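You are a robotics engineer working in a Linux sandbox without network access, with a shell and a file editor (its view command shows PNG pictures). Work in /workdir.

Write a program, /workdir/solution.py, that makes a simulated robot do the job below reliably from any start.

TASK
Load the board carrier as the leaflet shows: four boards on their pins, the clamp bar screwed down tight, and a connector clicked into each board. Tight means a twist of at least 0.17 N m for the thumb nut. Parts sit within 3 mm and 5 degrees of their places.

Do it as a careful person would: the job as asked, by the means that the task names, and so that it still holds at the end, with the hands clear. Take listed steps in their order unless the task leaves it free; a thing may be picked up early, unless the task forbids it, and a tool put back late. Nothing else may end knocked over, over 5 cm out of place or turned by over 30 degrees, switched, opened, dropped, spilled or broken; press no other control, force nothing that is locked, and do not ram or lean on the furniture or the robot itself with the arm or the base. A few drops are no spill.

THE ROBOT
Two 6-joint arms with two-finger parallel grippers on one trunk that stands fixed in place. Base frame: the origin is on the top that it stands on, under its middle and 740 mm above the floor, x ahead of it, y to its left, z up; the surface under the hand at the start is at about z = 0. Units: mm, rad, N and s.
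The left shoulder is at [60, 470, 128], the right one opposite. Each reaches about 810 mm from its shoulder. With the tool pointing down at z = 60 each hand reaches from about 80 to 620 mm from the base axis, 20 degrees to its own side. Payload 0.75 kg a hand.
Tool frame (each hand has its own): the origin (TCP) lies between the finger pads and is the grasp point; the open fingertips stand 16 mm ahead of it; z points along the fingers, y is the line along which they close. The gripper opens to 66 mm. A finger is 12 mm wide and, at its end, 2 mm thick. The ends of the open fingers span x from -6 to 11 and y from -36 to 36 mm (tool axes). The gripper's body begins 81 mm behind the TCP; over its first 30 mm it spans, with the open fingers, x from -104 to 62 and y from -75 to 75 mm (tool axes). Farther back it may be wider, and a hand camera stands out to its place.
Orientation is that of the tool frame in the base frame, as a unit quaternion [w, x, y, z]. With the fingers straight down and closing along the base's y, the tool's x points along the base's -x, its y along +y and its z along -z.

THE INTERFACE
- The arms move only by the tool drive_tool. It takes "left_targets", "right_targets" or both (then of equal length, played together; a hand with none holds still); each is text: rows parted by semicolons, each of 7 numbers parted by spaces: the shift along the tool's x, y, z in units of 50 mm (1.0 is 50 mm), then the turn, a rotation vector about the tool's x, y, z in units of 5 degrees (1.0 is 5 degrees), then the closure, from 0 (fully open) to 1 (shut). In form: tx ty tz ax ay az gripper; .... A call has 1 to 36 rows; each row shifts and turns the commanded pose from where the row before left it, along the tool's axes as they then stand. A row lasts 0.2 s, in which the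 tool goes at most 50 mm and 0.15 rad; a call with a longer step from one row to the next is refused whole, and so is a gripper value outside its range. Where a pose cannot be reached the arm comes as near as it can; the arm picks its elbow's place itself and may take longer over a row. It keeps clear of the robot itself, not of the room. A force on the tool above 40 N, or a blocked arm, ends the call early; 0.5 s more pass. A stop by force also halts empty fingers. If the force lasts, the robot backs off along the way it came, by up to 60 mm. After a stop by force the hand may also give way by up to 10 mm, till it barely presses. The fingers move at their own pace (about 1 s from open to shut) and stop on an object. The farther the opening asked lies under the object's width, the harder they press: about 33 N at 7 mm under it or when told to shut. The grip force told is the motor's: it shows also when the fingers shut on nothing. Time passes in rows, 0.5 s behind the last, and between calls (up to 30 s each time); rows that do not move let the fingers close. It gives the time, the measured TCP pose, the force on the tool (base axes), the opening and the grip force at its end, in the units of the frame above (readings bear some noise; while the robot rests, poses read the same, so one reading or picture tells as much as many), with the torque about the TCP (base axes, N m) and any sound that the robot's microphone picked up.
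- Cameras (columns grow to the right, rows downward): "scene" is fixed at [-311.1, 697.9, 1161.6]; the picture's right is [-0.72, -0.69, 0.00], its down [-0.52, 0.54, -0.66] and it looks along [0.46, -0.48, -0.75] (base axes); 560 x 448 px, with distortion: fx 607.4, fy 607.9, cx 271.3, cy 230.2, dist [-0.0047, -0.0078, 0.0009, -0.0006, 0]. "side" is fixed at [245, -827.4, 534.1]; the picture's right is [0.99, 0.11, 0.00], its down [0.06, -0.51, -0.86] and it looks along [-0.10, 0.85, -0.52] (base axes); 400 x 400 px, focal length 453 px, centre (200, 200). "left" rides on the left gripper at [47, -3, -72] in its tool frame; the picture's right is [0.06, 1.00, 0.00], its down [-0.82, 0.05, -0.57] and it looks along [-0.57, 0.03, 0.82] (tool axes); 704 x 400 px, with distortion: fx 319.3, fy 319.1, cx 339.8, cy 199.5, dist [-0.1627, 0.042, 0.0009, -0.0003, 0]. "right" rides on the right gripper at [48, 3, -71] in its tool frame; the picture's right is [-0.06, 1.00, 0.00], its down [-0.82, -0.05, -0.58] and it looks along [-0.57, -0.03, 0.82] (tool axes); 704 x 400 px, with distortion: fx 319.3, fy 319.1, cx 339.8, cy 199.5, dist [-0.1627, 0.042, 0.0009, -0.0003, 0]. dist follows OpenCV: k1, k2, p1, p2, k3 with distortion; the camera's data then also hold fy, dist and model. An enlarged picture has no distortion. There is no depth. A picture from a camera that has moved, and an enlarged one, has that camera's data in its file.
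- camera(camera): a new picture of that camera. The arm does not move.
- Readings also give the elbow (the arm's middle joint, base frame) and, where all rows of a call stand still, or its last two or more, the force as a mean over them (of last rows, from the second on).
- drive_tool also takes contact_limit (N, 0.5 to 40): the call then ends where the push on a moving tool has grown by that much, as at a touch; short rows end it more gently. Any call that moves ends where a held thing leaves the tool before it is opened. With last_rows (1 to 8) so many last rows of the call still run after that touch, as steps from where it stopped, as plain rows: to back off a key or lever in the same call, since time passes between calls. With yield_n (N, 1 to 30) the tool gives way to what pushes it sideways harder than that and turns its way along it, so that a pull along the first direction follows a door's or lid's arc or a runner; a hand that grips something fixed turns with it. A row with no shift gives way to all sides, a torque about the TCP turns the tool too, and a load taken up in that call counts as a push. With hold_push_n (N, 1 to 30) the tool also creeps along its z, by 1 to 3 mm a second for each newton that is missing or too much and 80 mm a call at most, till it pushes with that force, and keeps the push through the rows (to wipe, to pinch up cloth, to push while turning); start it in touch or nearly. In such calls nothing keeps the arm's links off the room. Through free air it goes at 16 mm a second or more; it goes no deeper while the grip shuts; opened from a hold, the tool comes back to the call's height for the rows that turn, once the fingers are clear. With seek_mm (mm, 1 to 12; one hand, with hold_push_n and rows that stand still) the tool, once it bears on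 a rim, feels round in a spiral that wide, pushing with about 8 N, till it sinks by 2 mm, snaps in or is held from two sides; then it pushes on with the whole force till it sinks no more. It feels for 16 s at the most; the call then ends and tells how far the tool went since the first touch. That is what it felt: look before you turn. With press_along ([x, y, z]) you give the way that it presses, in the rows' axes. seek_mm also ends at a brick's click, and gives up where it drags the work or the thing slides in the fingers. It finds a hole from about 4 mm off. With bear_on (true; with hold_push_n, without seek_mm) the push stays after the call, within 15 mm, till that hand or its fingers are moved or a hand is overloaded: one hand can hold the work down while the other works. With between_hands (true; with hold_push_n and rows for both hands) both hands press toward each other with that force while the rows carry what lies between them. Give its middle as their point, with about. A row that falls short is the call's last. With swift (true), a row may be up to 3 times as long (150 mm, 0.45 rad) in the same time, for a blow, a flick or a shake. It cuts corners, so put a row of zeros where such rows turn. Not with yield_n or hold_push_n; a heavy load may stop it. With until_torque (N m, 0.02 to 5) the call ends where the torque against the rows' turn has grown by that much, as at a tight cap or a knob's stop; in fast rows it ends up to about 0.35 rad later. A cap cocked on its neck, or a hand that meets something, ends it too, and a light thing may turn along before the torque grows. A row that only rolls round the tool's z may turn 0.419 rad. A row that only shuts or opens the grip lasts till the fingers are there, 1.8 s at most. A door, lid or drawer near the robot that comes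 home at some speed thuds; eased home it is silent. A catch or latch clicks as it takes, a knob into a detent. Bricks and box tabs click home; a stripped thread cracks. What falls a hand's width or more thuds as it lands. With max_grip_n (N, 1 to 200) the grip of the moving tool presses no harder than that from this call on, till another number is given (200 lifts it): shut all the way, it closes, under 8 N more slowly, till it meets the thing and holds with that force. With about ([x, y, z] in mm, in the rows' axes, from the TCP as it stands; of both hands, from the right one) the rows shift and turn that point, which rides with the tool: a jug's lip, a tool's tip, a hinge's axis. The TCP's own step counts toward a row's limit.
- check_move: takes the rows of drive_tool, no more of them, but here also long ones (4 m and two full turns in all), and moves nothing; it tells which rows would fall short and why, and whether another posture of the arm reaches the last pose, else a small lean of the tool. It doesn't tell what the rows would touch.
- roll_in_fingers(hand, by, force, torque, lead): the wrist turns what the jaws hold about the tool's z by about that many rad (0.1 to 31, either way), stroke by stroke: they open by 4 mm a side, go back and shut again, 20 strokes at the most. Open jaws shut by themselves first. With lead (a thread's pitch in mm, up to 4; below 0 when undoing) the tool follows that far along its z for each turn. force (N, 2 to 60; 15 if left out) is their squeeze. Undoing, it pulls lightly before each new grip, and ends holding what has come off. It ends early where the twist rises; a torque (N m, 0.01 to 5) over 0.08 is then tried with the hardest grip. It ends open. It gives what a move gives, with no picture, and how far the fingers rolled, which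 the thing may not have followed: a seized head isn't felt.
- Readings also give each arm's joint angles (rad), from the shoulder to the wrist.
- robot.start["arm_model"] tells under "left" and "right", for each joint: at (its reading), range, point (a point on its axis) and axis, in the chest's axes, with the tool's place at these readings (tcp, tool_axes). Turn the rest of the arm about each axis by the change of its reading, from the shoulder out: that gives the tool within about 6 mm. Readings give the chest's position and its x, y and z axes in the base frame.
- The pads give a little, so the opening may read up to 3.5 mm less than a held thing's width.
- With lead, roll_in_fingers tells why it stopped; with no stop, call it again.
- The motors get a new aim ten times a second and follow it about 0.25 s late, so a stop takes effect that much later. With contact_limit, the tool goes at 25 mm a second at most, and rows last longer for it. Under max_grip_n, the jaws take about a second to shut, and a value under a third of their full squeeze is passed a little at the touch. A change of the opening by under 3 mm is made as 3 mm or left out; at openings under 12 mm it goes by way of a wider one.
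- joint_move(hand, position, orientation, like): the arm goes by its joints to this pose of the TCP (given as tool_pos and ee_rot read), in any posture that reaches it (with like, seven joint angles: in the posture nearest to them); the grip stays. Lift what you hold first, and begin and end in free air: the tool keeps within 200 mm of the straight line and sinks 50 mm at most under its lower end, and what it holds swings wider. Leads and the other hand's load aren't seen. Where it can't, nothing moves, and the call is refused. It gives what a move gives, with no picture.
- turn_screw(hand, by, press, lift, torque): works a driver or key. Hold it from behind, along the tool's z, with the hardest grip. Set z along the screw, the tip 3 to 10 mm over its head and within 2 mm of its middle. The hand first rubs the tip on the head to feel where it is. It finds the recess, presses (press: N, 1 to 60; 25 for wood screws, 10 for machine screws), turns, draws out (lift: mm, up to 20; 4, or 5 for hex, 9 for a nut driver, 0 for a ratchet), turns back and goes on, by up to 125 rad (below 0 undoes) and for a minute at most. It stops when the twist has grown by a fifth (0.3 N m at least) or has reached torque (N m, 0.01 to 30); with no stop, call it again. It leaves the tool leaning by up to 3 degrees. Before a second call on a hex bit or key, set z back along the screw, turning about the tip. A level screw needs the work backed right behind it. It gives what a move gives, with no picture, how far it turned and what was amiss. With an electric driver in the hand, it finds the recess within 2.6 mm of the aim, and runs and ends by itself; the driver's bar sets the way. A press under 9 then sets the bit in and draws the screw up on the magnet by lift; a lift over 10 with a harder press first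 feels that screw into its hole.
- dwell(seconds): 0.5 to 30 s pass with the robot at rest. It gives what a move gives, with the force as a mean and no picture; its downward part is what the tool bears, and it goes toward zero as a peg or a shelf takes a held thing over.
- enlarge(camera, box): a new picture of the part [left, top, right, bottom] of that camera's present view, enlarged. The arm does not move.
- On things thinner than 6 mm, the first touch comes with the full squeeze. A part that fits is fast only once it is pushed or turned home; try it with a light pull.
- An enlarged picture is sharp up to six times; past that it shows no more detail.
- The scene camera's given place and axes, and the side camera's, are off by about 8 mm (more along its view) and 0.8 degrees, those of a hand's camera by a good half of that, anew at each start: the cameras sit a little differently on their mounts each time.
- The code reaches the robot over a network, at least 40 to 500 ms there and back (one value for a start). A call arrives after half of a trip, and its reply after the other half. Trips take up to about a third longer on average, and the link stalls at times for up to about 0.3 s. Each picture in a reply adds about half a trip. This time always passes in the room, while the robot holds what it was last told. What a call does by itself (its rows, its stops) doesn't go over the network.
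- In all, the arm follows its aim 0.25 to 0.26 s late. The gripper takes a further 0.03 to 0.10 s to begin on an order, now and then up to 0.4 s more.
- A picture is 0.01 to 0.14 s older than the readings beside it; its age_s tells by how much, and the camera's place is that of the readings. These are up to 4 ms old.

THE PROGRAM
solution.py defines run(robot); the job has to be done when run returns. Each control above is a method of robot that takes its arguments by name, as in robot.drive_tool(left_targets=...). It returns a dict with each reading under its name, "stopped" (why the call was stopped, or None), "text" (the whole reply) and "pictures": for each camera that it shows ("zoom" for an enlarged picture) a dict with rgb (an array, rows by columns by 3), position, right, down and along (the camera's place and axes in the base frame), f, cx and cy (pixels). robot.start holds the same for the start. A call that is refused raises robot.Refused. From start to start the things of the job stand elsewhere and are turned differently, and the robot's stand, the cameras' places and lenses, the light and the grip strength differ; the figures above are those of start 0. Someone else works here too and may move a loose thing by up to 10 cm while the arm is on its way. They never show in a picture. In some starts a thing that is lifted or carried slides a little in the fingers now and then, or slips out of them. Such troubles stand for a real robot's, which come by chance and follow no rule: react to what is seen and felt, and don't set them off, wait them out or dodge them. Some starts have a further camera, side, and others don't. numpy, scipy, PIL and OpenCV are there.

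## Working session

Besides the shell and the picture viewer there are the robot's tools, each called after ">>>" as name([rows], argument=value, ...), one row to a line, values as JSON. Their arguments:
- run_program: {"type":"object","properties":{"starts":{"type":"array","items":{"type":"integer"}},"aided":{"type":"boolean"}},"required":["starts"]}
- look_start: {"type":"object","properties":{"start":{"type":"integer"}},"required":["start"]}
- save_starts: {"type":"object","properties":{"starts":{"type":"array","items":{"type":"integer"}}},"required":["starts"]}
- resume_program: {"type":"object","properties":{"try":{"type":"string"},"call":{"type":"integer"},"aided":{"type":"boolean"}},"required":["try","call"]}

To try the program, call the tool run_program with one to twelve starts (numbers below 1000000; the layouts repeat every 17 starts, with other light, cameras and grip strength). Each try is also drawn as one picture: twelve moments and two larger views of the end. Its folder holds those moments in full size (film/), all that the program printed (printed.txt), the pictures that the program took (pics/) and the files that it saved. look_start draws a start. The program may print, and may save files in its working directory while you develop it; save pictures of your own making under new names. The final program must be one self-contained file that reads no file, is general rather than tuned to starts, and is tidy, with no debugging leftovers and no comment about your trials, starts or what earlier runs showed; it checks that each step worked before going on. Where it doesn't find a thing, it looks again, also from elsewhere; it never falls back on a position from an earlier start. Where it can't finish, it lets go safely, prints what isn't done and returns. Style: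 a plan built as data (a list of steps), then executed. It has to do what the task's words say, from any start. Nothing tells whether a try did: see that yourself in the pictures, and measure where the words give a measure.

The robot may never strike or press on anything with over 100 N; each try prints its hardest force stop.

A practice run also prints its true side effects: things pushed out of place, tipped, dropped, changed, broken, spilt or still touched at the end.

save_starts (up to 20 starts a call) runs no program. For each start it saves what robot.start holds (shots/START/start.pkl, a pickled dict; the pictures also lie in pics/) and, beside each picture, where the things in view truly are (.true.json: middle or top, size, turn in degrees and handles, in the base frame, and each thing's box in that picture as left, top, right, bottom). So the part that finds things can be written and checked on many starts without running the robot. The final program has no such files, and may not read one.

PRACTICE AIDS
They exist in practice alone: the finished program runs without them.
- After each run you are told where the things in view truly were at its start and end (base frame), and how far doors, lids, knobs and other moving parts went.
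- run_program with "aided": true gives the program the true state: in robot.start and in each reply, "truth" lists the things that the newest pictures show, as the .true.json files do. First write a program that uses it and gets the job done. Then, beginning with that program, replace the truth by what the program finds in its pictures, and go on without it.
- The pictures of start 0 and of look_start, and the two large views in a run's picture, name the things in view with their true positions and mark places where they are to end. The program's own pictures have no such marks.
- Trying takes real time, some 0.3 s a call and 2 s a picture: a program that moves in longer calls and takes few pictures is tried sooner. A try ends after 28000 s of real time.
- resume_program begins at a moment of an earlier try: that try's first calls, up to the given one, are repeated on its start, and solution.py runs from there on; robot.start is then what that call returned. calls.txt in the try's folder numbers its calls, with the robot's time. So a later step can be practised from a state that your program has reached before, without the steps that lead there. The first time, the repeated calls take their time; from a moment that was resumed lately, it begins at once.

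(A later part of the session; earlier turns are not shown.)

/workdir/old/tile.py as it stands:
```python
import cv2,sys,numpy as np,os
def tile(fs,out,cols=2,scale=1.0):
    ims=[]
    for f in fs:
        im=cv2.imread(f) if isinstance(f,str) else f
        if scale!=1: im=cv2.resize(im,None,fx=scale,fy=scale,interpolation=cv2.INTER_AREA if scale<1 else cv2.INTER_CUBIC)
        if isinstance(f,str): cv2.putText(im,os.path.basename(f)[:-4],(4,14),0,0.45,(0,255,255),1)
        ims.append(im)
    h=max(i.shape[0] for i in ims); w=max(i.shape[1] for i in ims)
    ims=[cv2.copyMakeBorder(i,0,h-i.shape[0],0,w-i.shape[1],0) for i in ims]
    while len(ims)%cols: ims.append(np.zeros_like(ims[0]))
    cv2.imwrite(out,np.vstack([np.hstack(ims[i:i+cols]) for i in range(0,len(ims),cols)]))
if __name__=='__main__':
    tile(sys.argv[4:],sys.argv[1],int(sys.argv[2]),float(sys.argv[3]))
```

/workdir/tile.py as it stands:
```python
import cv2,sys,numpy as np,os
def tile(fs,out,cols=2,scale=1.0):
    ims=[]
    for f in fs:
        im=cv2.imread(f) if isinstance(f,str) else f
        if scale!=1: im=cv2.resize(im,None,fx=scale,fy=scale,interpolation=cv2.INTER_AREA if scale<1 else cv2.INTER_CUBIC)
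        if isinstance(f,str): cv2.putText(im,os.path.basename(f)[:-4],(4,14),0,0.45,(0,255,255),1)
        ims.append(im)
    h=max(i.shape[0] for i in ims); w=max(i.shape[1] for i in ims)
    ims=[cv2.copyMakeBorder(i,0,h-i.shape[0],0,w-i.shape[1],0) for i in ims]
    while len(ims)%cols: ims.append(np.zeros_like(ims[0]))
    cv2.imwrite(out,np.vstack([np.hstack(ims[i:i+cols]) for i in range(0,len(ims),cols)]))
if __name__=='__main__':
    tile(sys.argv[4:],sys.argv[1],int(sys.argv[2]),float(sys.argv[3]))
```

```bash
cd /workdir && cat src/g_bench.py src/h_map.py
```

```text
# ---------------------------------------------------------------- the bench: what stands where, and ways through it

def attitude(T):
    """A tool pose's lean from straight down, as a level rotation vector, and its yaw in degrees."""
    axis = np.cross(-UP, T[:3, 2])
    lean = axis * np.arctan2(norm(axis), -T[2, 2]) / max(norm(axis), 1e-9)
    return lean, yaw_of(spin(-lean) @ T[:3, :3] @ DOWNWARD)


def pointing(xyz, yaw=0.0, pitch=0.0):
    """A tool pose with the fingers down; with a pitch they point back, against the camera's look."""
    return pose(xyz, turn=spin(np.radians(yaw) * UP) @ spin([0, np.radians(pitch), 0]) @ DOWNWARD)


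def way_through(places, start, goal, winding):
    """Tool poses, a row apart, through the places; the tool turns between the second and the last but one."""
    (lean0, yaw0), (lean1, yaw1) = attitude(start), attitude(goal)
    sweep = wrap(yaw1 - yaw0) + winding
    turn = np.radians(abs(sweep)) + norm(lean1 - lean0)
    shares = np.r_[0, np.linspace(0, 1, len(places) - 2), 1]
    way = []
    for a, b, share0, share1 in zip(places, places[1:], shares, shares[1:]):
        count = int(np.ceil(max(norm(b - a) / 18, (share1 - share0) * turn / 0.1) - 0.01))
        for part in (np.arange(count) + 1) / max(count, 1):
            share = share0 + part * (share1 - share0)
            lean, yaw = lean0 + share * (lean1 - lean0), yaw0 + share * sweep
            way.append(pose(a + part * (b - a), turn=spin(lean) @ spin(np.radians(yaw) * UP) @ DOWNWARD))
    return way or [goal]


class Bench:
    """The hands, the parts and the fixtures, as far as they are known."""

    def __init__(self, robot):
        self.robot, self.hands = robot, [Hand(robot, "left"), Hand(robot, "right")]
        self.things, self.carrier, self.map = [], None, None
        self.robot_bulk, self.leaflets = robot_bulk(), leaflet_bulk(900).moved(pose((410, 0, 0)))
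        self.grippers = {}

    def other(self, hand):
        return self.hands[hand is self.hands[0]]

    def load(self, hand):
        return next((thing for thing in self.things if thing.parent is hand), None)

    def gripper(self, opening):
        opening = round(opening)
        if opening not in self.grippers:
            shape = gripper_bulk(opening)
            self.grippers[opening] = shape, Bulk(shape)
        return self.grippers[opening]

    def room(self, without=(), hand=None):
        """All that stands in the way: fixtures and parts and, for a given hand, the other one."""
        shape = self.robot_bulk + self.leaflets
        for thing in self.things:
            if thing not in without:
                shape += thing.kind.bulk.moved(thing.T)
        if hand:
            shape += self.gripper(FULL_OPENING)[0].moved(self.other(hand).T)
        return Bulk(shape)

    def is_free(self, place, mm):
        """Whether nothing known stands within so many mm of a place on the bench."""
        return self.room().distance(np.array([[*place[:2], z] for z in (5, 13, 20)]), mm) >= mm

    @staticmethod
    def gap(room, body, T, most):
        return min(room.gap(body, T, most), apply(T, body.points)[:, 2].min())

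    def route(self, hand, goal):
        """A way to the goal within reach and clear of everything: as low and as straight as may be."""
        start, load = hand.T, self.load(hand)
        shape, body = self.gripper(hand.opening)
        if load:
            sagged = inverse(start) @ raised(load.T, -load.kind.sag)
            body = Bulk(shape + load.kind.bulk.moved(load.local) + load.kind.bulk.moved(sagged))
        room = self.room([load], hand)
        ends = [(T[:3, 3], self.gap(room, body, T, 15) - 2) for T in (start, goal)]
        base, floor = hand.linkage.base, max(start[2, 3], goal[2, 3])

        def above(T, height):
            place = np.r_[T[:2, 3], height]
            while hand.solve(pose(place, turn=T[:3, :3])) is None and norm((place - base)[:2]) > 300:
                place[:2] += 0.03 * (base - place)[:2]
            return place

        def passable(way):
            angles = hand.angles
            for T in way:
                before, angles = angles, hand.solve(T, 0.2)
                if angles is None or np.abs(angles - before).max() > 0.8:
                    return False
            return all(self.gap(room, body, T, 15) >= min(13, *(gap + 0.2 * norm(T[:3, 3] - place)
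                                                                 for place, gap in ends)) for T in way)

        if norm(apart(start, goal)[:2]) > 45:
            floor = max(floor, 90)
        for height in [floor] + [z for z in (90, 120, 160, 210, 260, 320) if z > floor + 10]:
            a, b = above(start, height), above(goal, height)
            middle = (a + b) / 2
            outward = np.r_[(middle - base)[:2], 0] / norm((middle - base)[:2])
            inner = np.r_[base[:2], height] + 330 * outward
            for between, winding in itertools.product(([], [inner], [inner, inner]), (0, 360, -360)):
                way = way_through([start[:3, 3], a, *between, b, goal[:3, 3]], start, goal, winding)
                if passable(way):
                    return way
        raise NoWay(f"no clear way for the {hand.name} hand")

    def travel(self, hand, goal, beside=False):
        """Take a hand to the goal; the other one makes room first, unless the two are to work side by side."""
        other, side = self.other(hand), np.sign(hand.linkage.base[1])
        if not beside and -side * other.T[1, 3] < 200 + max(0.0, 120 - side * goal[1, 3]):
            self.travel(other, self.rest(other), True)
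        hand.renew_aim()
        hand.play([hand.aim_for(T) for T in self.route(hand, goal)])

    def viewpoints(self, hand, point, distance, bearing=None, slants=(30, 42, 18, 52), beside=False):
        """Tool poses from which the hand's camera looks at the point, the handiest first."""
        bearing = hand.bearing(point) if bearing is None else bearing
        room, fixtures = self.room([self.load(hand)], hand if beside else None), self.robot_bulk + self.leaflets
        for turn, slant in itertools.product((0, -30, 30, -60, 60, -90, 90, -130, 130, 180), slants):
            T = pointing((0, 0, 0), bearing + turn, 20 - slant)
            eye = point - distance * T[:3, :3] @ [-np.sin(np.radians(20)), 0, np.cos(np.radians(20))]
            T[:3, 3] = eye - T[:3, :3] @ hand.mount[:3, 3]
            if (hand.solve(T, 0.45) is not None and self.gap(room, self.gripper(hand.opening)[1], T, 30) >= 30
                    and not fixtures.hides(eye, np.array([point + 30 * UP]))[0]):
                yield T

    def visit(self, hand, goals, beside=False):
        """Take the hand to the first of the goals that it finds a way to."""
        for goal in itertools.islice(goals, 6):
            try:
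                return self.travel(hand, goal, beside)
            except NoWay:
                continue
        raise NoWay(f"the {hand.name} hand finds no place to look from")

    def sight(self, view, thing, guesses, doubt, reach_mm, grain_mm=0.7, normal=UP, keep=4):
        """Fit a part to a picture, leaving out the edges that the fingers or other parts hide."""
        view.screen = view.fingers + self.gripper(self.other(view.hand).opening)[0].moved(self.other(view.hand).T)
        for other in self.things:
            if other is not thing:
                view.screen += other.kind.bulk.moved(other.T)
        return best_fit(view, thing.kind.shape, guesses, doubt, reach_mm, grain_mm, keep, normal)

    @staticmethod
    def rest(hand):
        return pointing((270, 0.9 * hand.linkage.base[1], 220))


# ---------------------------------------------------------------- a map of the bench, and patterns in it

CELL, MAP_X, MAP_Y = 2.0, (-20, 660), (-720, 720)


def map_points(cells, level=0.0):
    """Base-frame points of map cells given as (column, row)."""
    cells = np.asarray(cells, float)
    return np.stack([MAP_X[0] + CELL * cells[..., 1], MAP_Y[0] + CELL * cells[..., 0],
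                     np.full(cells.shape[:-1], level)], -1)


def map_cells(points):
    return (np.asarray(points, float)[..., 1::-1] - [MAP_Y[0], MAP_X[0]]) / CELL


def ramp(values, zero, one):
    return np.clip((values - zero) / (one - zero), 0, 1).astype(np.float32)


def best_apart(rated, count, mm):
    """The best of some (score, pose) pairs that lie at least so far from each other."""
    kept = []
    for score, T in sorted(rated, key=lambda item: -item[0]):
        if len(kept) < count and all(norm(apart(T, other)[:2]) > mm for _, other in kept):
            kept.append((score, T))
    return kept


class Map:
    """Pictures laid flat on a level over the bench, with colours taken against the bench's own blue.

    Glare hides dark and green things from some places only, so these count if any steep view shows them.
    """

    def __init__(self, views, level):
        points = map_points(np.dstack(np.meshgrid(*(np.arange((b - a) / CELL) for a, b in (MAP_Y, MAP_X)))), level)
        self.dark, self.green, self.pale, self.foreign, merit = np.zeros((5, *points.shape[:2]), np.float32)
        for view in views:
            coarse = view.shows(points[::3, ::3].reshape(-1, 3), 2.5).reshape(points[::3, ::3].shape[:2])
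            shown = cv2.erode(coarse.astype(np.uint8), np.ones((3, 3), np.uint8)).repeat(3, 0).repeat(3, 1)
            shown = shown[:len(points), :points.shape[1]] > 0
            tint = np.log(view.sample(view.rgb, view.project(points)) + 10)
            bare = shown & (tint[..., 2] - tint[..., 0] > 0.15) & (tint[..., 2] > 4.2)
            if bare.sum() < 200:
                continue
            red, green, blue = np.moveaxis(tint - np.median(tint[bare], 0), 2, 0)
            warm, dark = ramp(red - blue, 0.06, 0.22), ramp(green, -0.35, -0.8)
            distance = norm(points - view.eye, 2)
            steepness = shown * (view.eye[2] - level) / distance
            best = steepness / distance ** 2 > merit
            merit = np.maximum(merit, steepness / distance ** 2)
            self.pale[best], self.foreign[best] = (warm * (1 - dark))[best], np.maximum(warm, dark)[best]
            steep = ramp(steepness, 0.55, 0.7)
            self.dark = np.maximum(self.dark, steep * np.maximum(dark, warm * ramp(green, -0.05, -0.35)))
            self.green = np.maximum(self.green, steep * ramp(np.minimum(green - red + 0.3, green - blue), 0.1, 0.25)
                                    * ramp(green - (red + blue) / 2, 0.03, 0.12))
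        self.shown = (merit > 0).astype(np.float32)

    def is_bare(self, place, mm):
        """Whether the bench showed bare all round a place."""
        (left, top), (right, bottom) = (map_cells(place + side * mm).astype(int) for side in (-1, 1))
        return np.maximum(self.foreign, 1 - self.shown)[top:bottom, left:right].mean() < 0.04

    def matches(self, layer, rate, yaws, count, mm):
        """Poses where a pattern suits a layer best; rate judges it by the means over boxes in its own axes."""
        rated, stack = [], np.dstack([layer * self.shown, self.shown])
        for yaw in yaws:
            corners = apply(pose(yaw=-yaw), [[x, y, 0] for x in MAP_X for y in MAP_Y])
            frame = pose(yaw=yaw) @ pose(corners.min(0))
            origin, right, down = map_cells(apply(frame, CELL * np.array([[0, 0, 0], [1, 0, 0], [0, 1, 0]])))
            size = (np.ptp(corners, axis=0)[:2] / CELL).astype(int)
            flat = cv2.warpAffine(stack, np.c_[right - origin, down - origin, origin], size,
                                  flags=cv2.INTER_LINEAR | cv2.WARP_INVERSE_MAP)

            def mean(xs, ys, unseen=0.5):
                box = [max(1, round(np.ptp(span) / CELL)) for span in (xs, ys)]
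                sums = cv2.blur(flat, box, borderType=cv2.BORDER_CONSTANT)
                means = (sums[..., 0] + 0.03 * unseen) / (sums[..., 1] + 0.03)
                return np.roll(means, [-round(np.mean(span) / CELL) for span in (ys, xs)], (0, 1))

            score = rate(mean) * (flat[..., 1] > 0.5)
            for _ in range(count):
                row, column = np.unravel_index(score.argmax(), score.shape)
                rated.append((float(score[row, column]), frame @ pose((CELL * column, CELL * row, 0))))
                cv2.circle(score, (int(column), int(row)), int(mm / CELL), -1, -1)
        return best_apart(rated, count, mm)

    def carriers(self):
        """A dark frame with no dark round it."""
        def rate(mean):
            sides = [mean((-150, 150), s * np.array([34, 54])) - mean((-150, 150), s * np.array([58, 78]))
                     + mean(s * np.array([120, 148]), (-54, 54)) - mean(s * np.array([154, 178]), (-54, 54))
                     for s in (-1, 1)]
            return (sides[0] + sides[1] + np.minimum(*sides)) / 6
        return self.matches(self.dark, rate, range(0, 180, 5), 3, 80)

    def bars(self):
        """A long pale strip, paler than what lies on either side and beyond its ends."""
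        def rate(mean):
            ends = sum(mean(s * np.array([115, 143]), (-6, 6)) - np.maximum.reduce(
                [mean(s * np.array([120, 146]), (11, 21)), mean(s * np.array([120, 146]), (-21, -11)),
                 mean(s * np.array([151, 165]), (-8, 8))]) for s in (-1, 1))
            return (ends + 3 * mean((-143, 143), (-6, 6)) - 3 * np.minimum(
                mean((-143, 143), (24, 34)), mean((-143, 143), (-34, -24)))) / 5
        return self.matches(self.pale, rate, range(0, 180, 3), 3, 40)

    def leaflets(self):
        """The foot of a wide sheet, with bare bench before and beside it."""
        def rate(mean):
            foot = [mean((2, 24), span, 0.7) - mean((-20, -2), span, 0.2) for span in ((-205, -70), (-70, 70), (70, 205))]
            sides = sum(mean((4, 50), s * np.array([185, 208]), 0.7) - mean((4, 50), s * np.array([220, 245]), 0.2)
                        for s in (-1, 1))
            return (sum(foot) + sides + mean((20, 90), (-200, 200), 0.7)) / 6
        return self.matches(self.pale, rate, range(-24, 25, 2), 2, 380)

    def boards(self):
        """Green patches of a board's size."""
        def rate(mean):
            return 2 * mean((-26, 26), (-26, 26), 0) - 1.5 * mean((-38, 38), (-38, 38), 0)
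        return self.matches(self.green, rate, (0, 30, 60), 7, 45)

    def small_parts(self):
        """Spots of a nut's or a connector's size, with mostly bare bench round them."""
        def rate(mean):
            around = np.sort([mean(s * np.array([19, 27]), (-10, 10), 0.3) for s in (-1, 1)]
                             + [mean((-10, 10), s * np.array([19, 27]), 0.3) for s in (-1, 1)], 0)
            return mean((-8, 8), (-8, 8), 0) - 0.5 * around[2] - 0.3 * around[3] - 0.5 * around[1]
        return self.matches(self.foreign, rate, (0, 45), 20, 26)
```

```bash
cd /workdir && cat src/i_find.py src/j_plan.py
```

```text
# ---------------------------------------------------------------- finding the parts, and the arms' own errors

SURVEYS = (((170, 200, 0, 20), (215, 260, 0, 3), (265, 200, 0, -10), (310, 260, 0, -24), (230, 400, -90, 0)),
           ((240, 130, 60, 0), (300, 330, -150, 10), (300, 420, -30, -15), (190, 100, -50, -5)))


def survey(bench, round_number):
    """Pictures of the whole bench from high up, taken with shut fingers."""
    views = []
    for hand in bench.hands:
        side = np.sign(hand.linkage.base[1])
        hand.open_to(0)
        for x, y, yaw, pitch in SURVEYS[round_number % len(SURVEYS)]:
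            try:
                bench.travel(hand, pointing((x, side * y, 320), side * yaw, pitch))
                views.append(hand.snap())
            except NoWay:
                continue
        hand.open_to(FULL_OPENING)
        bench.travel(hand, bench.rest(hand))
    return views


def level_pose(T, level=0.0):
    return pose((T[0, 3], T[1, 3], level), yaw_of(T))


def calibrate(bench, sightings):
    """Choose the joints' offsets so that all pictures show the carrier in one place, flat on the bench.

    Gives how far each sighting then disagrees, in standard deviations.
    """
    def swing(point, mm, degrees):
        lever = np.block([[np.eye(3), np.cross(np.eye(3), point)], [np.zeros((3, 3)), np.eye(3)]])
        return lever @ np.diag(spread(mm, degrees) ** 2) @ lever.T

    measured = []
    for view, camera, (fit, _) in sightings:
        local = inverse(camera) @ fit.T
        noise = (np.linalg.inv(fit.information + np.eye(6) * 1e-3) + swing(inverse(local)[:3, 3], 0.7, 0.1)
                 + swing(25 * UP, 0.3, (0.6, 0.2, 0.1)))
        measured.append((view, local, np.linalg.inv(np.linalg.cholesky(noise))))

    def adopt(values):
        for hand, angles in zip(bench.hands, np.radians(values[:16]).reshape(2, 8)):
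            hand.offsets, hand.skew = angles[:6], np.r_[angles[6:], 0]
        bench.carrier.put(pose((*values[16:18], 0), values[18]))

    def misfit(values):
        adopt(values)
        return np.concatenate([weight @ untwist(inverse(bench.carrier.T) @ view.hand.forward(view.angles)
                                                @ view.hand.mount @ local) for view, local, weight in measured]
                              + [values[:16] / np.tile([0.8, 0.8, 0.8, 3, 3, 3, 0.5, 0.5], 2)])

    start = np.degrees([np.r_[hand.offsets, hand.skew[:2]] for hand in bench.hands]).ravel()
    best = least_squares(misfit, np.r_[start, bench.carrier.T[:2, 3], yaw_of(bench.carrier.T)], loss="soft_l1", f_scale=2)
    adopt(best.x)
    return np.abs(best.fun[:-16]).reshape(-1, 6).max(1)


def sight_carrier(bench, hand, swing, rough):
    """Look across the whole carrier and fit it both ways round; rough means that the hand's error is not known."""
    T = bench.carrier.T
    middle = apply(T, 25 * UP)
    slants = (32, 42, 22, 52) if swing else (22, 32, 42, 52)
    bench.visit(hand, bench.viewpoints(hand, middle, 360, hand.across(T) + swing, slants))
    view = hand.snap(bench.carrier.corners, 55 if rough else 20)
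    yaws, heights = (range(-8, 9, 2), (0, -14, 14, -28, 28)) if rough else ((0, -2, 2, -4, 4), (0, -8, 8))
    fits = []
    for flip in (0, 180):
        guesses = [pose((view.eye - middle) * mm / 360) @ turned(T, flip + yaw) for yaw in yaws for mm in heights]
        fits.append(bench.sight(view, bench.carrier, guesses, spread(30, 4), 60 if rough else 25, 1.8, None))
    return view, view.camera, fits


def calibrate_hand(bench, hand, sightings):
    """Add sightings of the carrier until four by this hand agree; says whether enough of them did."""
    def own():
        return sum(view.hand is hand for view, *_ in sightings)

    for attempt, swing in enumerate((0, 45, -45, 20, -20, 65, -65)):
        if own() == 4 or (attempt == 2 and not sightings):
            break
        try:
            view, camera, fits = sight_carrier(bench, hand, swing, own() == 0)
        except NoWay:
            continue
        if max(fit.found for fit in fits) > 0.5:
            sightings.append((view, camera, fits))
            if sum(fits[1].found - fits[0].found for *_, fits in sightings) > 0:
                bench.carrier.put(turned(bench.carrier.T, 180))
                for *_, fits in sightings:
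                    fits.reverse()
            misfits = calibrate(bench, sightings)
            if misfits.max() > 4 and own() > 2:
                sightings.pop(misfits.argmax())
                calibrate(bench, sightings)
    return own() >= 3


def find_carrier(bench, views):
    """Find the carrier, and from it the error of both arms."""
    leads = [(score, T, hand) for hand in bench.hands
             for score, T in Map([view for view in views if view.hand is hand], 20).carriers()]
    for _, T, first in sorted(leads, key=lambda lead: -lead[0])[:3]:
        bench.carrier = Thing(CARRIER, T)
        bench.things, sightings = [bench.carrier], []
        if all(calibrate_hand(bench, hand, sightings) for hand in (first, bench.other(first))):
            for view in views:
                view.hand.locate(view)
            return
    raise Setback("the carrier was not found")


def find_leaflets(bench, views):
    feet = [T for score, T in Map(views, 0).leaflets() if score > 0.68]
    if feet:
        bench.leaflets = sum((leaflet_bulk(222).moved(T) for T in feet), Shape())


def is_white(view, thing):
    """Whether a connector's body is white; other plugs have the same shape."""
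    pixels = view.project(apply(thing.T, [[[x, y, 14] for x in (3, 6, 9) for y in (-3, 0, 3)]]))
    colour = np.median(view.sample(view.rgb, pixels)[0], 0) + 5
    red, green, blue = np.log(colour / (np.median(view.rgb.reshape(-1, 3), 0) + 5))
    return 0.03 < red - blue < 0.65 and green > -0.15


def inspect(bench, lead, kinds):
    """Take a close look at a place; gives the part of one of the kinds that lies there, or None."""
    place, long = lead[:3, 3], BAR in kinds
    for hand in sorted(bench.hands, key=lambda hand: norm(place - hand.linkage.base)):
        try:
            bench.visit(hand, bench.viewpoints(hand, place + 10 * UP, 330 if long else 230,
                                               hand.across(lead) if long else None))
            break
        except NoWay:
            continue
    else:
        return None
    things, reach = [Thing(kind, level_pose(lead, kind.level)) for kind in kinds], 35 if BOARD in kinds else 20
    view, rated = hand.snap(np.vstack([thing.corners for thing in things]), reach + 4), [(0, None)]
    for thing in things:
        yaws = {BAR: range(-4, 5), NUT: (0,)}.get(thing.kind, range(0, 360, 10))
        fit = bench.sight(view, thing, [turned(thing.T, yaw) for yaw in yaws], spread((reach, reach, 2), (0.7, 0.7, 8)),
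                          reach, 0.8 if NUT in kinds else 1.2, keep=6)
        thing.put(level_pose(fit.T, thing.kind.level))
        if fit.found > 0.42 and fit.length > thing.kind.outline and (thing.kind is not CONNECTOR or is_white(view, thing)):
            rated.append((fit.found, thing))
    return max(rated, key=lambda item: item[0])[1]


NEEDED = {BOARD: 4, BAR: 1, NUT: 2, CONNECTOR: 4}


def missing(bench):
    return [kind for kind, count in NEEDED.items() if sum(thing.kind is kind for thing in bench.things) < count]


def find_parts(bench, views):
    """Follow up what the pictures hint at until no part is missing."""
    low, high = Map(views, 12), Map(views, 22)
    bench.map = low
    for kinds, leads, least in (((BOARD,), low.boards, 0.08), ((BAR,), high.bars, 0.6),
                                ((NUT, CONNECTOR), low.small_parts, 0.5)):
        for score, lead in leads() if set(kinds) & set(missing(bench)) else ():
            if score > least and set(kinds) & set(missing(bench)) and bench.is_free(lead[:3, 3], 10):
                thing = inspect(bench, lead, kinds)
                if thing and thing.kind in missing(bench) and bench.is_free(thing.T[:3, 3], 4):
                    bench.things.append(thing)


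# ---------------------------------------------------------------- choosing a hand and a hold

class Seat:
    """Where a part is to go: a pose on another part, or on the bench."""

    def __init__(self, parent, local, upright=False):
        self.parent, self.local, self.upright = parent, local, upright

    @property
    def T(self):
        return self.local if self.parent is None else self.parent.T @ self.local


class Hold:
    """The tool's pose in a part's frame, and the width between the pads."""

    def __init__(self, grip, flip, lean):
        point, axis, self.width, depth = grip
        self.local, self.lean = pointing((0, 0, 0), flip + 90 * (axis == 0), lean), lean
        self.local[:3, 3] = point - depth * self.local[:3, 2]


class Move:
    """One way to carry a part to a seat: which hand, how it holds, and how the part is turned at either end."""

    def __init__(self, price, hand, hold, pick_turn, seat_turn):
        self.price, self.hand, self.hold, self.pick_turn, self.seat_turn = price, hand, hold, pick_turn, seat_turn


def widest_opening(bench, room, T, width):
    """The opening round a part that leaves the most to spare on both sides of the fingers, and that margin."""
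    options = []
    for spare in (8, 5, 3):
        opening = min(width + 2 * spare, FULL_OPENING)
        options.append((min((opening - width) / 2, room.gap(bench.gripper(opening)[1], T, spare)), opening))
        if options[-1][0] >= spare:
            break
    return max(options)[::-1]


def strain(bench, hand, room, T, width):
    """How awkward it is for a hand to hold a part at this tool pose; infinite where it cannot."""
    angles = hand.solve(T, 0.4)
    if angles is None or hand.solve(raised(T, 45), 0.25) is None:
        return np.inf
    margin = widest_opening(bench, room, T, width)[1]
    if margin < 1.2 or room.gap(bench.gripper(width)[1], raised(T, 35), 3) < 3:
        return np.inf
    stretch = max(0.0, 0.95 - (angles[2] - hand.linkage.crook))
    return 6 * stretch ** 2 + 2 * max(0.0, 1 - margin / 4) + 3 * max(0.0, abs(angles[5]) - 2.5) + max(0.0, 0.7 - angles[4])


def moves(bench, thing, start, seat):
    """The ways to carry a part from a pose to a seat, the best first."""
    kind, room, found = thing.kind, bench.room([thing]), []
    for hand, (index, grip), flip in itertools.product(bench.hands, enumerate(kind.grips), (0, 180)):
        for lean in (0,) if seat.upright else (0, 12, -12, 24, -24):
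            hold = Hold(grip, flip, lean)
            price = 0.05 * abs(lean) + 0.3 * index + 0.2 * (flip > 0)
            if (found and price > min(move.price for move in found) + 1) or (flip and 180 in kind.turns):
                continue
            ends = []
            for T in (seat.T, start):
                ends.append(min((strain(bench, hand, room, T @ pose(yaw=turn) @ hold.local, hold.width), turn)
                                for turn in kind.turns))
                if ends[-1][0] == np.inf:
                    break
            else:
                found.append(Move(price + ends[0][0] + ends[1][0], hand, hold, ends[1][1], ends[0][1]))
    return sorted(found, key=lambda move: move.price)


def is_taken(bench, seat):
    return any(thing.parent is seat.parent and norm(apart(thing.T, seat.T)[:2]) < 15 for thing in bench.things)


def stopovers(bench, thing, seat):
    """Places where one hand may leave a part for the other: free pads for a board, else bare bench."""
    if thing.kind is BOARD:
        pads = [Seat(bench.carrier, pose((x, 0, PAD_TOP))) for x in PADS]
        return [pad for pad in pads if not is_taken(bench, pad) and norm(apart(pad.T, seat.T)[:2]) > 15]
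    places = [np.array([x, y, 0.0]) for x in range(110, 400, 20) for y in range(-160, 161, 20)]
    places.sort(key=lambda place: max(norm(place - hand.linkage.base) for hand in bench.hands))
    places = best_apart([(-k, pose(place)) for k, place in enumerate(places)
                         if bench.map.is_bare(place, 28) and bench.is_free(place, 45)], 5, 50)
    return [Seat(None, turned(T, yaw_of(seat.T))) for _, T in places]


def next_leg(bench, thing, seat):
    """The seat that a part goes to next, and the move that takes it there."""
    options = [(move.price, seat, move) for move in moves(bench, thing, thing.T, seat)[:1]]
    if not options or options[0][0] > 3.5:
        for stop in stopovers(bench, thing, seat):
            first = moves(bench, thing, thing.T, stop)
            second = first and moves(bench, thing, stop.T, seat)
            if second:
                options.append((3 + first[0].price + second[0].price, stop, first[0]))
    if not options:
        raise NoWay(f"neither hand can take the {thing.kind.name} to its place")
    return min(options, key=lambda option: option[0])[1:]
```

```bash
cd /workdir && cat src/k_skills.py dev.py; cat solution.py; ls runs | tail -20; ls old
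```

```text
# ---------------------------------------------------------------- picking up and putting down

class Lost(Setback):
    """A part is not where it was thought to be."""


def seen(fit, thing):
    if fit.found < 0.35 or fit.length < 0.3 * min(thing.kind.outline, 500):
        raise Lost(f"the {thing.kind.name} is not seen where it should be")
    return fit.T


def see_resting(bench, view, thing, reach):
    """Bring the pose of a part that lies flat up to date from a picture."""
    yaws = (0,) if reach < 4 or thing.kind in (NUT, BAR, CARRIER) else (0, -4, 4)
    flat = level_pose(thing.T, 0 if thing.kind is CARRIER else thing.T[2, 3])
    guesses = [raised(turned(flat, yaw), mm) for yaw in yaws for mm in (0, -2, 2)]
    fit = bench.sight(view, thing, guesses, spread((reach, reach, 2.5), (0.4, 0.4, 3)), reach, 0.6 if reach >= 4 else 0.3)
    thing.put(seen(fit, thing), thing.parent)


def see_held(bench, view, thing, loosely):
    """Find how a part sits in the fingers; it may have slid, or swung about the line between the pads."""
    T = view.tool @ thing.local
    swings = ((0, -2, 2, -4, 4) if thing.kind is BAR else (0, -5, 5, -10, 10)) if loosely else (0,)
    pivot = view.tool @ pose((0, 0, 10))
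    guesses = [pivot @ pose(turn=spin([0, np.radians(swing), 0])) @ inverse(pivot) @ T for swing in swings]
    doubt = spread((2, 0.7, 2), (1.5, 4, 2)) * (1 if loosely else 0.5)
    across = thing.local[:3, :3].T ** 2
    doubt = np.sqrt(np.r_[across @ doubt[:3] ** 2, across @ doubt[3:] ** 2])
    fit = bench.sight(view, thing, guesses, doubt, 5 if loosely else 2, 0.4 if loosely else 0.3, None)
    thing.local = inverse(view.tool) @ seen(fit, thing)


def check_grip(hand, thing, width):
    if not width - 4.5 < hand.opening < width + 2:
        raise Lost(f"the {thing.kind.name} is not in the {hand.name} hand")


def pick(bench, thing, move):
    hand, hold = move.hand, move.hold

    def goal():
        return thing.T @ pose(yaw=move.pick_turn) @ hold.local

    opening, margin = widest_opening(bench, bench.room([thing]), goal(), hold.width)
    hand.open_to(max(opening, 40))
    bench.travel(hand, raised(goal(), 45))
    see_resting(bench, hand.snap(thing.corners, 14), thing, 12)
    hand.open_to(opening)
    hand.face(goal(), 1)
    hand.glide(raised(goal(), 20), within=2, over=3)
    see_resting(bench, hand.snap(thing.corners, 4), thing, 3)
    if not hand.glide(goal(), within=np.clip(0.4 * margin, 0.7, 1.2)):
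        raise Setback(f"the {hand.name} hand did not get round the {thing.kind.name}")
    hand.open_to(0)
    check_grip(hand, thing, hold.width)
    thing.put(thing.T @ pose(yaw=move.pick_turn), hand)
    hand.rise(35)
    check_grip(hand, thing, hold.width)


def seat_surroundings(thing, seat):
    if thing.kind is BAR:
        return np.vstack([thing.corners, seat.parent.corners])
    wide = {BOARD: 50, NUT: 40, CONNECTOR: 24}[thing.kind]
    return np.vstack([thing.corners, apply(seat.T, block((-wide, wide), (-wide, wide), (-3, 0)))])


def look_at_seat(bench, thing, seat, move, loosely):
    """Measure a held part and its seat in one picture."""
    check_grip(move.hand, thing, move.hold.width)
    view = move.hand.snap(seat_surroundings(thing, seat), 4)
    see_held(bench, view, thing, loosely)
    if seat.parent:
        see_resting(bench, view, seat.parent, 12 if loosely else 3)


def post_lookout(bench, hand):
    """Bring the free hand to where its camera looks across its own end of the carrier; gives that end."""
    T = bench.carrier.T
    end = min((apply(T, (x, y, STUD_TOP)) for x, y in STUDS), key=lambda end: norm(end - hand.linkage.base))
    bench.visit(hand, bench.viewpoints(hand, end, 230, hand.across(pose(end, yaw_of(T))), (42, 30, 52), True), True)
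    return end


def look_across_bar(bench, bar, lookout, end):
    """The hand's own camera looks along the bar and judges that way badly; the other one sets it right."""
    carrier = bench.carrier
    view = lookout.snap(end + block((-70, 70), (-70, 70), (-60, 10)))
    own, on_carrier = carrier.T, inverse(carrier.T) @ bar.T
    held, bar.parent, bar.local = bar.parent, carrier, on_carrier
    try:
        see_resting(bench, view, carrier, 8)
        fit = bench.sight(view, bar, [bar.T], spread((5, 1, 1), (1, 0.7, 0.3)), 7, 0.4)
        bar.put(seen(fit, bar), carrier)
    finally:
        carrier.put(own)
        bar.put(bar.T, held)


def height_over(thing, seat):
    return thing.T[2, 3] - seat.T[2, 3]


def lower(hand, thing, seat):
    """Let a part down in short steps, keeping it over its seat, till it bears on something."""
    free, pushed = max(hand.push, 1.5), 0.0
    while pushed < 16 and (pushed < 2 or hand.push < free + 4) and height_over(thing, seat) > -2.5:
        height = height_over(thing, seat)
        step = 2.5 if height > thing.kind.entry - 2 else np.clip(0.7 * height + 1, 2, 7)
        hand.shift(np.r_[apart(thing.T, seat.T)[:2] * (0.7 if pushed < 1 else 0), -step], 1.3)
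        sunk = height - height_over(thing, seat)
        pushed = pushed + step - sunk if sunk < 0.4 * step else 0.0
        tell(hand, f'lower {step:.1f}', thing, seat)  # DEV


def let_go(bench, thing, seat, move):
    hand = move.hand
    opening, _ = widest_opening(bench, bench.room([thing]), hand.T, move.hold.width)
    hand.open_to(opening)
    thing.put(seat.T, seat.parent)
    hand.rise(38)
import sys,json,glob,pickle,os,time
def loadsrc(names,g):
    for n in names: exec(compile(open(n).read(),n,'exec'),g)
loadsrc(sorted(glob.glob('/workdir/src/*.py')),globals())
from tile import tile
np.set_printoptions(precision=2,suppress=True,linewidth=200)
DEG=np.array([1,1,1,57.3,57.3,57.3])
def loadpic(f):
    d=json.load(open(f[:-4]+'.json')); d['rgb']=cv2.imread(f)[:,:,::-1].copy(); return d
def draw(view,items,scale=1,gain=1.0,im=None,first=0):
    if im is None:
        im=(255*np.clip(view.rgb[:,:,::-1]/255,0,1)**(1/gain)).astype(np.uint8).copy()
        if scale!=1: im=cv2.resize(im,None,fx=scale,fy=scale,interpolation=cv2.INTER_CUBIC)
    for k,(shape,T) in enumerate(items):
        rows=view.edges(shape,T)
        if len(rows)==0: continue
        px=view.project(apply(T,rows[:,:3]))
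        for p in (px+0.5)*scale-0.5:
            x,y=int(round(p[0])),int(round(p[1]))
            im[max(y,0):y+2,max(x,0):x+2]=[(0,0,255),(0,255,0),(255,0,255),(0,255,255)][(k+first)%4]
    return im
LOG=[]
def watch(save=True,quiet=False):
    """log every sight() with an overlay"""
    old=Bench.sight
    def sight(self,view,thing,guesses,*a,**k):
        t=time.time(); fit=old(self,view,thing,guesses,*a,**k); n=len(LOG); LOG.append(n)
        who=sys._getframe(1).f_code.co_name
        if not hasattr(view,'n'): view.n=n; view.im=None; view.k=0
        if not quiet: print(f"{n:3d} {who[:9]} {view.hand.name[0]} {thing.kind.name[:5]} f={fit.found:.2f} L={fit.length:.0f} at {fit.T[:3,3].round(1)} yaw {yaw_of(fit.T):.1f} tilt {tilt_of(fit.T):.1f} d {(apart(guesses[0],fit.T)*DEG).round(1)} {time.time()-t:.1f}s")
        if save:
            os.makedirs('o',exist_ok=True)
            view.im=draw(view,[(thing.kind.shape,fit.T)],im=view.im,first=view.k); view.k+=1
            cv2.imwrite(f'o/{view.n:03d}.jpg',view.im)
            d=dict(view.__dict__,rgb=cv2.imencode('.png',view.rgb.astype(np.uint8))[1],tone=None,maps={},hand=view.hand.name,im=None,screen=view.screen.solids,fingers=None)
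            pickle.dump(dict(view=d,kind=thing.kind.name,T=fit.T,found=fit.found,guesses=guesses,a=a,k=k,who=who),open(f'o/{n:03d}.pkl','wb'))
        return fit
    Bench.sight=sight
def reload_sight(f):
    D=pickle.load(open(f,'rb')); v=View.__new__(View); v.__dict__.update(D['view'])
    v.rgb=cv2.imdecode(v.rgb,1).astype(np.float32); v.tone=cv2.GaussianBlur(np.sqrt(v.rgb+12)*16,(0,0),0.7); v.screen=Shape(v.screen,step=1000)
    D['view']=v; D['kind']={k.name:k for k in (CARRIER,BOARD,BAR,NUT,CONNECTOR)}[D['kind']]
    return D
def compare(b,robot):
    tr={}
    for t in ALLTRUTH: tr[(t['name'],tuple(np.round(t['centre'])))]=t
    for th in b.things:
        c=[t for t in tr.values() if th.kind.name in t['name'] and 'rest' not in t['name'] and 'leaflet' not in t['name'] and (th.kind is CARRIER)==('carrier' in t['name'])]
        if c:
            t=min(c,key=lambda t:norm(th.T[:2,3]-t['centre'][:2])); print('  vs truth',th.kind.name,(th.T[:2,3]-t['centre'][:2]).round(1),round(wrap(yaw_of(th.T)-t['yaw']),1))
ALLTRUTH=[]
class Spy:
    """robot wrapper: keeps truth and logs notable replies"""
    def __init__(s,robot,verbose=False):
        s.r=robot; s.start=robot.start; s.Refused=robot.Refused; s.n=0; s.verbose=verbose; s.truth=robot.start.get('truth',[]); ALLTRUTH.extend(s.truth)
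    def __getattr__(s,name):
        def call(**k):
            s.n+=1
            r=getattr(s.r,name)(**k)
            if 'truth' in r: s.truth=r['truth']; ALLTRUTH.extend(s.truth)
            opts={a:v for a,v in k.items() if 'targets' not in a and a!='press_along'}
            if r.get('stopped') or s.verbose or name in('roll_in_fingers','dwell') or (name=='drive_tool' and opts) or 'sound' in r:
                print(f'   [{s.n}] {name} {opts} stopped={r.get("stopped")}',{a:v for a,v in r.items() if a not in('text','truth','pictures','stopped') and not a.startswith(('left_','right_','chest')) and 'joints allow' not in a})
            return r
        return call

KINDS={k.name:k for k in (CARRIER,BOARD,BAR,NUT,CONNECTOR)}
class _P(pickle.Pickler):
    def persistent_id(s,o):
        if isinstance(o,Kind): return o.name
        if isinstance(o,Spy): return 'robot'
class _U(pickle.Unpickler):
    def persistent_load(s,i): return s.robot if i=='robot' else KINDS[i]
def ck(robot,tag,*state):
    """checkpoint for resume_program"""
    os.makedirs('ck',exist_ok=True); _P(open(f'ck/{robot.n}.pkl','wb')).dump(state); print('CK',robot.n,tag)
def unck(robot,run,n):
    u=_U(open(f'/workdir/runs/{run}/ck/{n}.pkl','rb')); u.robot=robot; robot.n=n; return u.load()
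def tell(hand,tag,thing=None,seat=None):
    r=hand.reply; h=hand.name
    print('     ',tag,'t',r.get('t'),(apart(seat.T,thing.T)*DEG).round(2) if thing else hand.T[:3,3],'F',r[h+'_wrist_force'],'M',r[h+'_wrist_torque'],'open',hand.opening)
import sys; sys.path.insert(0,'/workdir')
from dev import *
import dev
def roll(hand,angle,step,shift=(0,0,0),**o):
    n=int(np.ceil(abs(angle)/step))
    hand.play([pose(np.array(shift)*(k+1)/n)@hand.aim@pose(turn=spin([0,0,angle*(k+1)/n])) for k in range(n)],**o)
def run(robot):
    sys.stdout=open('log.txt','w',buffering=1); t=time.time(); robot=Spy(robot)
    b,th,st,m,target=unck(robot,'019_start22',547); watch(); hand=m.hand
    goal=lambda h: raised(target.T,NUT.entry+h)@inverse(th.local)
    hand.glide(goal(2),th.local[:3,3],0.6,2.5); tell(hand,'lined',th,target)
    for k in range(12):
        hand.shift(np.r_[apart(th.T,target.T)[:2]*0.5*(k<3),-1.5],1.3)
        if hand.push>6 and height_over(th,target)<9: break
    tell(hand,'down',th,target)
    for k in range(8):
        if hand.push<3: break
        hand.shift(1.5*UP)
    axis=target.T[:3,3].copy(); z=target.T[2,3]+6.3+21
    tip=lambda: apply(hand.T,(0,0,11.5))
    def show(tag):
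        r=hand.reply; print(tag,r['t'],'off',(tip()-[*axis[:2],z-11.5]).round(1),'tilt',round(180-tilt_of(hand.T),1),'j6',hand.angles[5].round(3),'cmd',hand.linkage.solve(hand.aim)[5].round(3),'F',r['left_wrist_force'],'M',r['left_wrist_torque'],hand.opening,r['stopped'],r.get('sound'))
    def nut():
        hand.snap(np.array([axis+[20,20,20],axis-[20,20,0]]),4); print('    ',[(t['name'][:5],t['yaw'],t['foot_top_z']) for t in robot.truth if 'nut' in t['name'] and t['centre'][2]>30 or 'clamp' in t['name']])
    roll(hand,2.6-hand.angles[5],0.3,(0,0,-0.4)); z-=0.4; show('first'); nut()
    for s in range(11):
        hand.open_to(36); roll(hand,-5.2,0.41,([*axis[:2],z-11.5]-tip())*0.7); show('back')
        e=[*axis[:2],z-11.5]-tip()
        if norm(e[:2])>1.5 or abs(e[2])>1.5: hand.shift(e); show('  fix')
        hand.open_to(0)
        if s<5:
            roll(hand,5.2,0.41,(0,0,-0.83),until_torque=0.12); show('fwd'); z-=0.83
        else:
            for k in range(10):
                roll(hand,0.52,0.13,(0,0,-0.083)); show('   slow'); z-=0.083
                if abs(hand.reply['left_wrist_torque'][2])>1.2 : break
        nut()
        if abs(hand.reply['left_wrist_torque'][2])>0.5 or hand.reply['stopped']: break
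    print(time.time()-t)
013_start26
013_start29
013_start32
013_start33
014_start20
014_start25
014_start26
015_start0
015_start20
016_start20
016_start25
016_start26
016_start29
017_start18
017_start22
018_start18
018_start22
019_start22
020_start22
021_start22
g_board.py
g_car.py
geo.py
gfit.py
kin.py
src0
t1.py
t2.py
t3.py
t4.py
t5.py
t6.py
t7.py
tile.py
xarm.py
xlib.py
```

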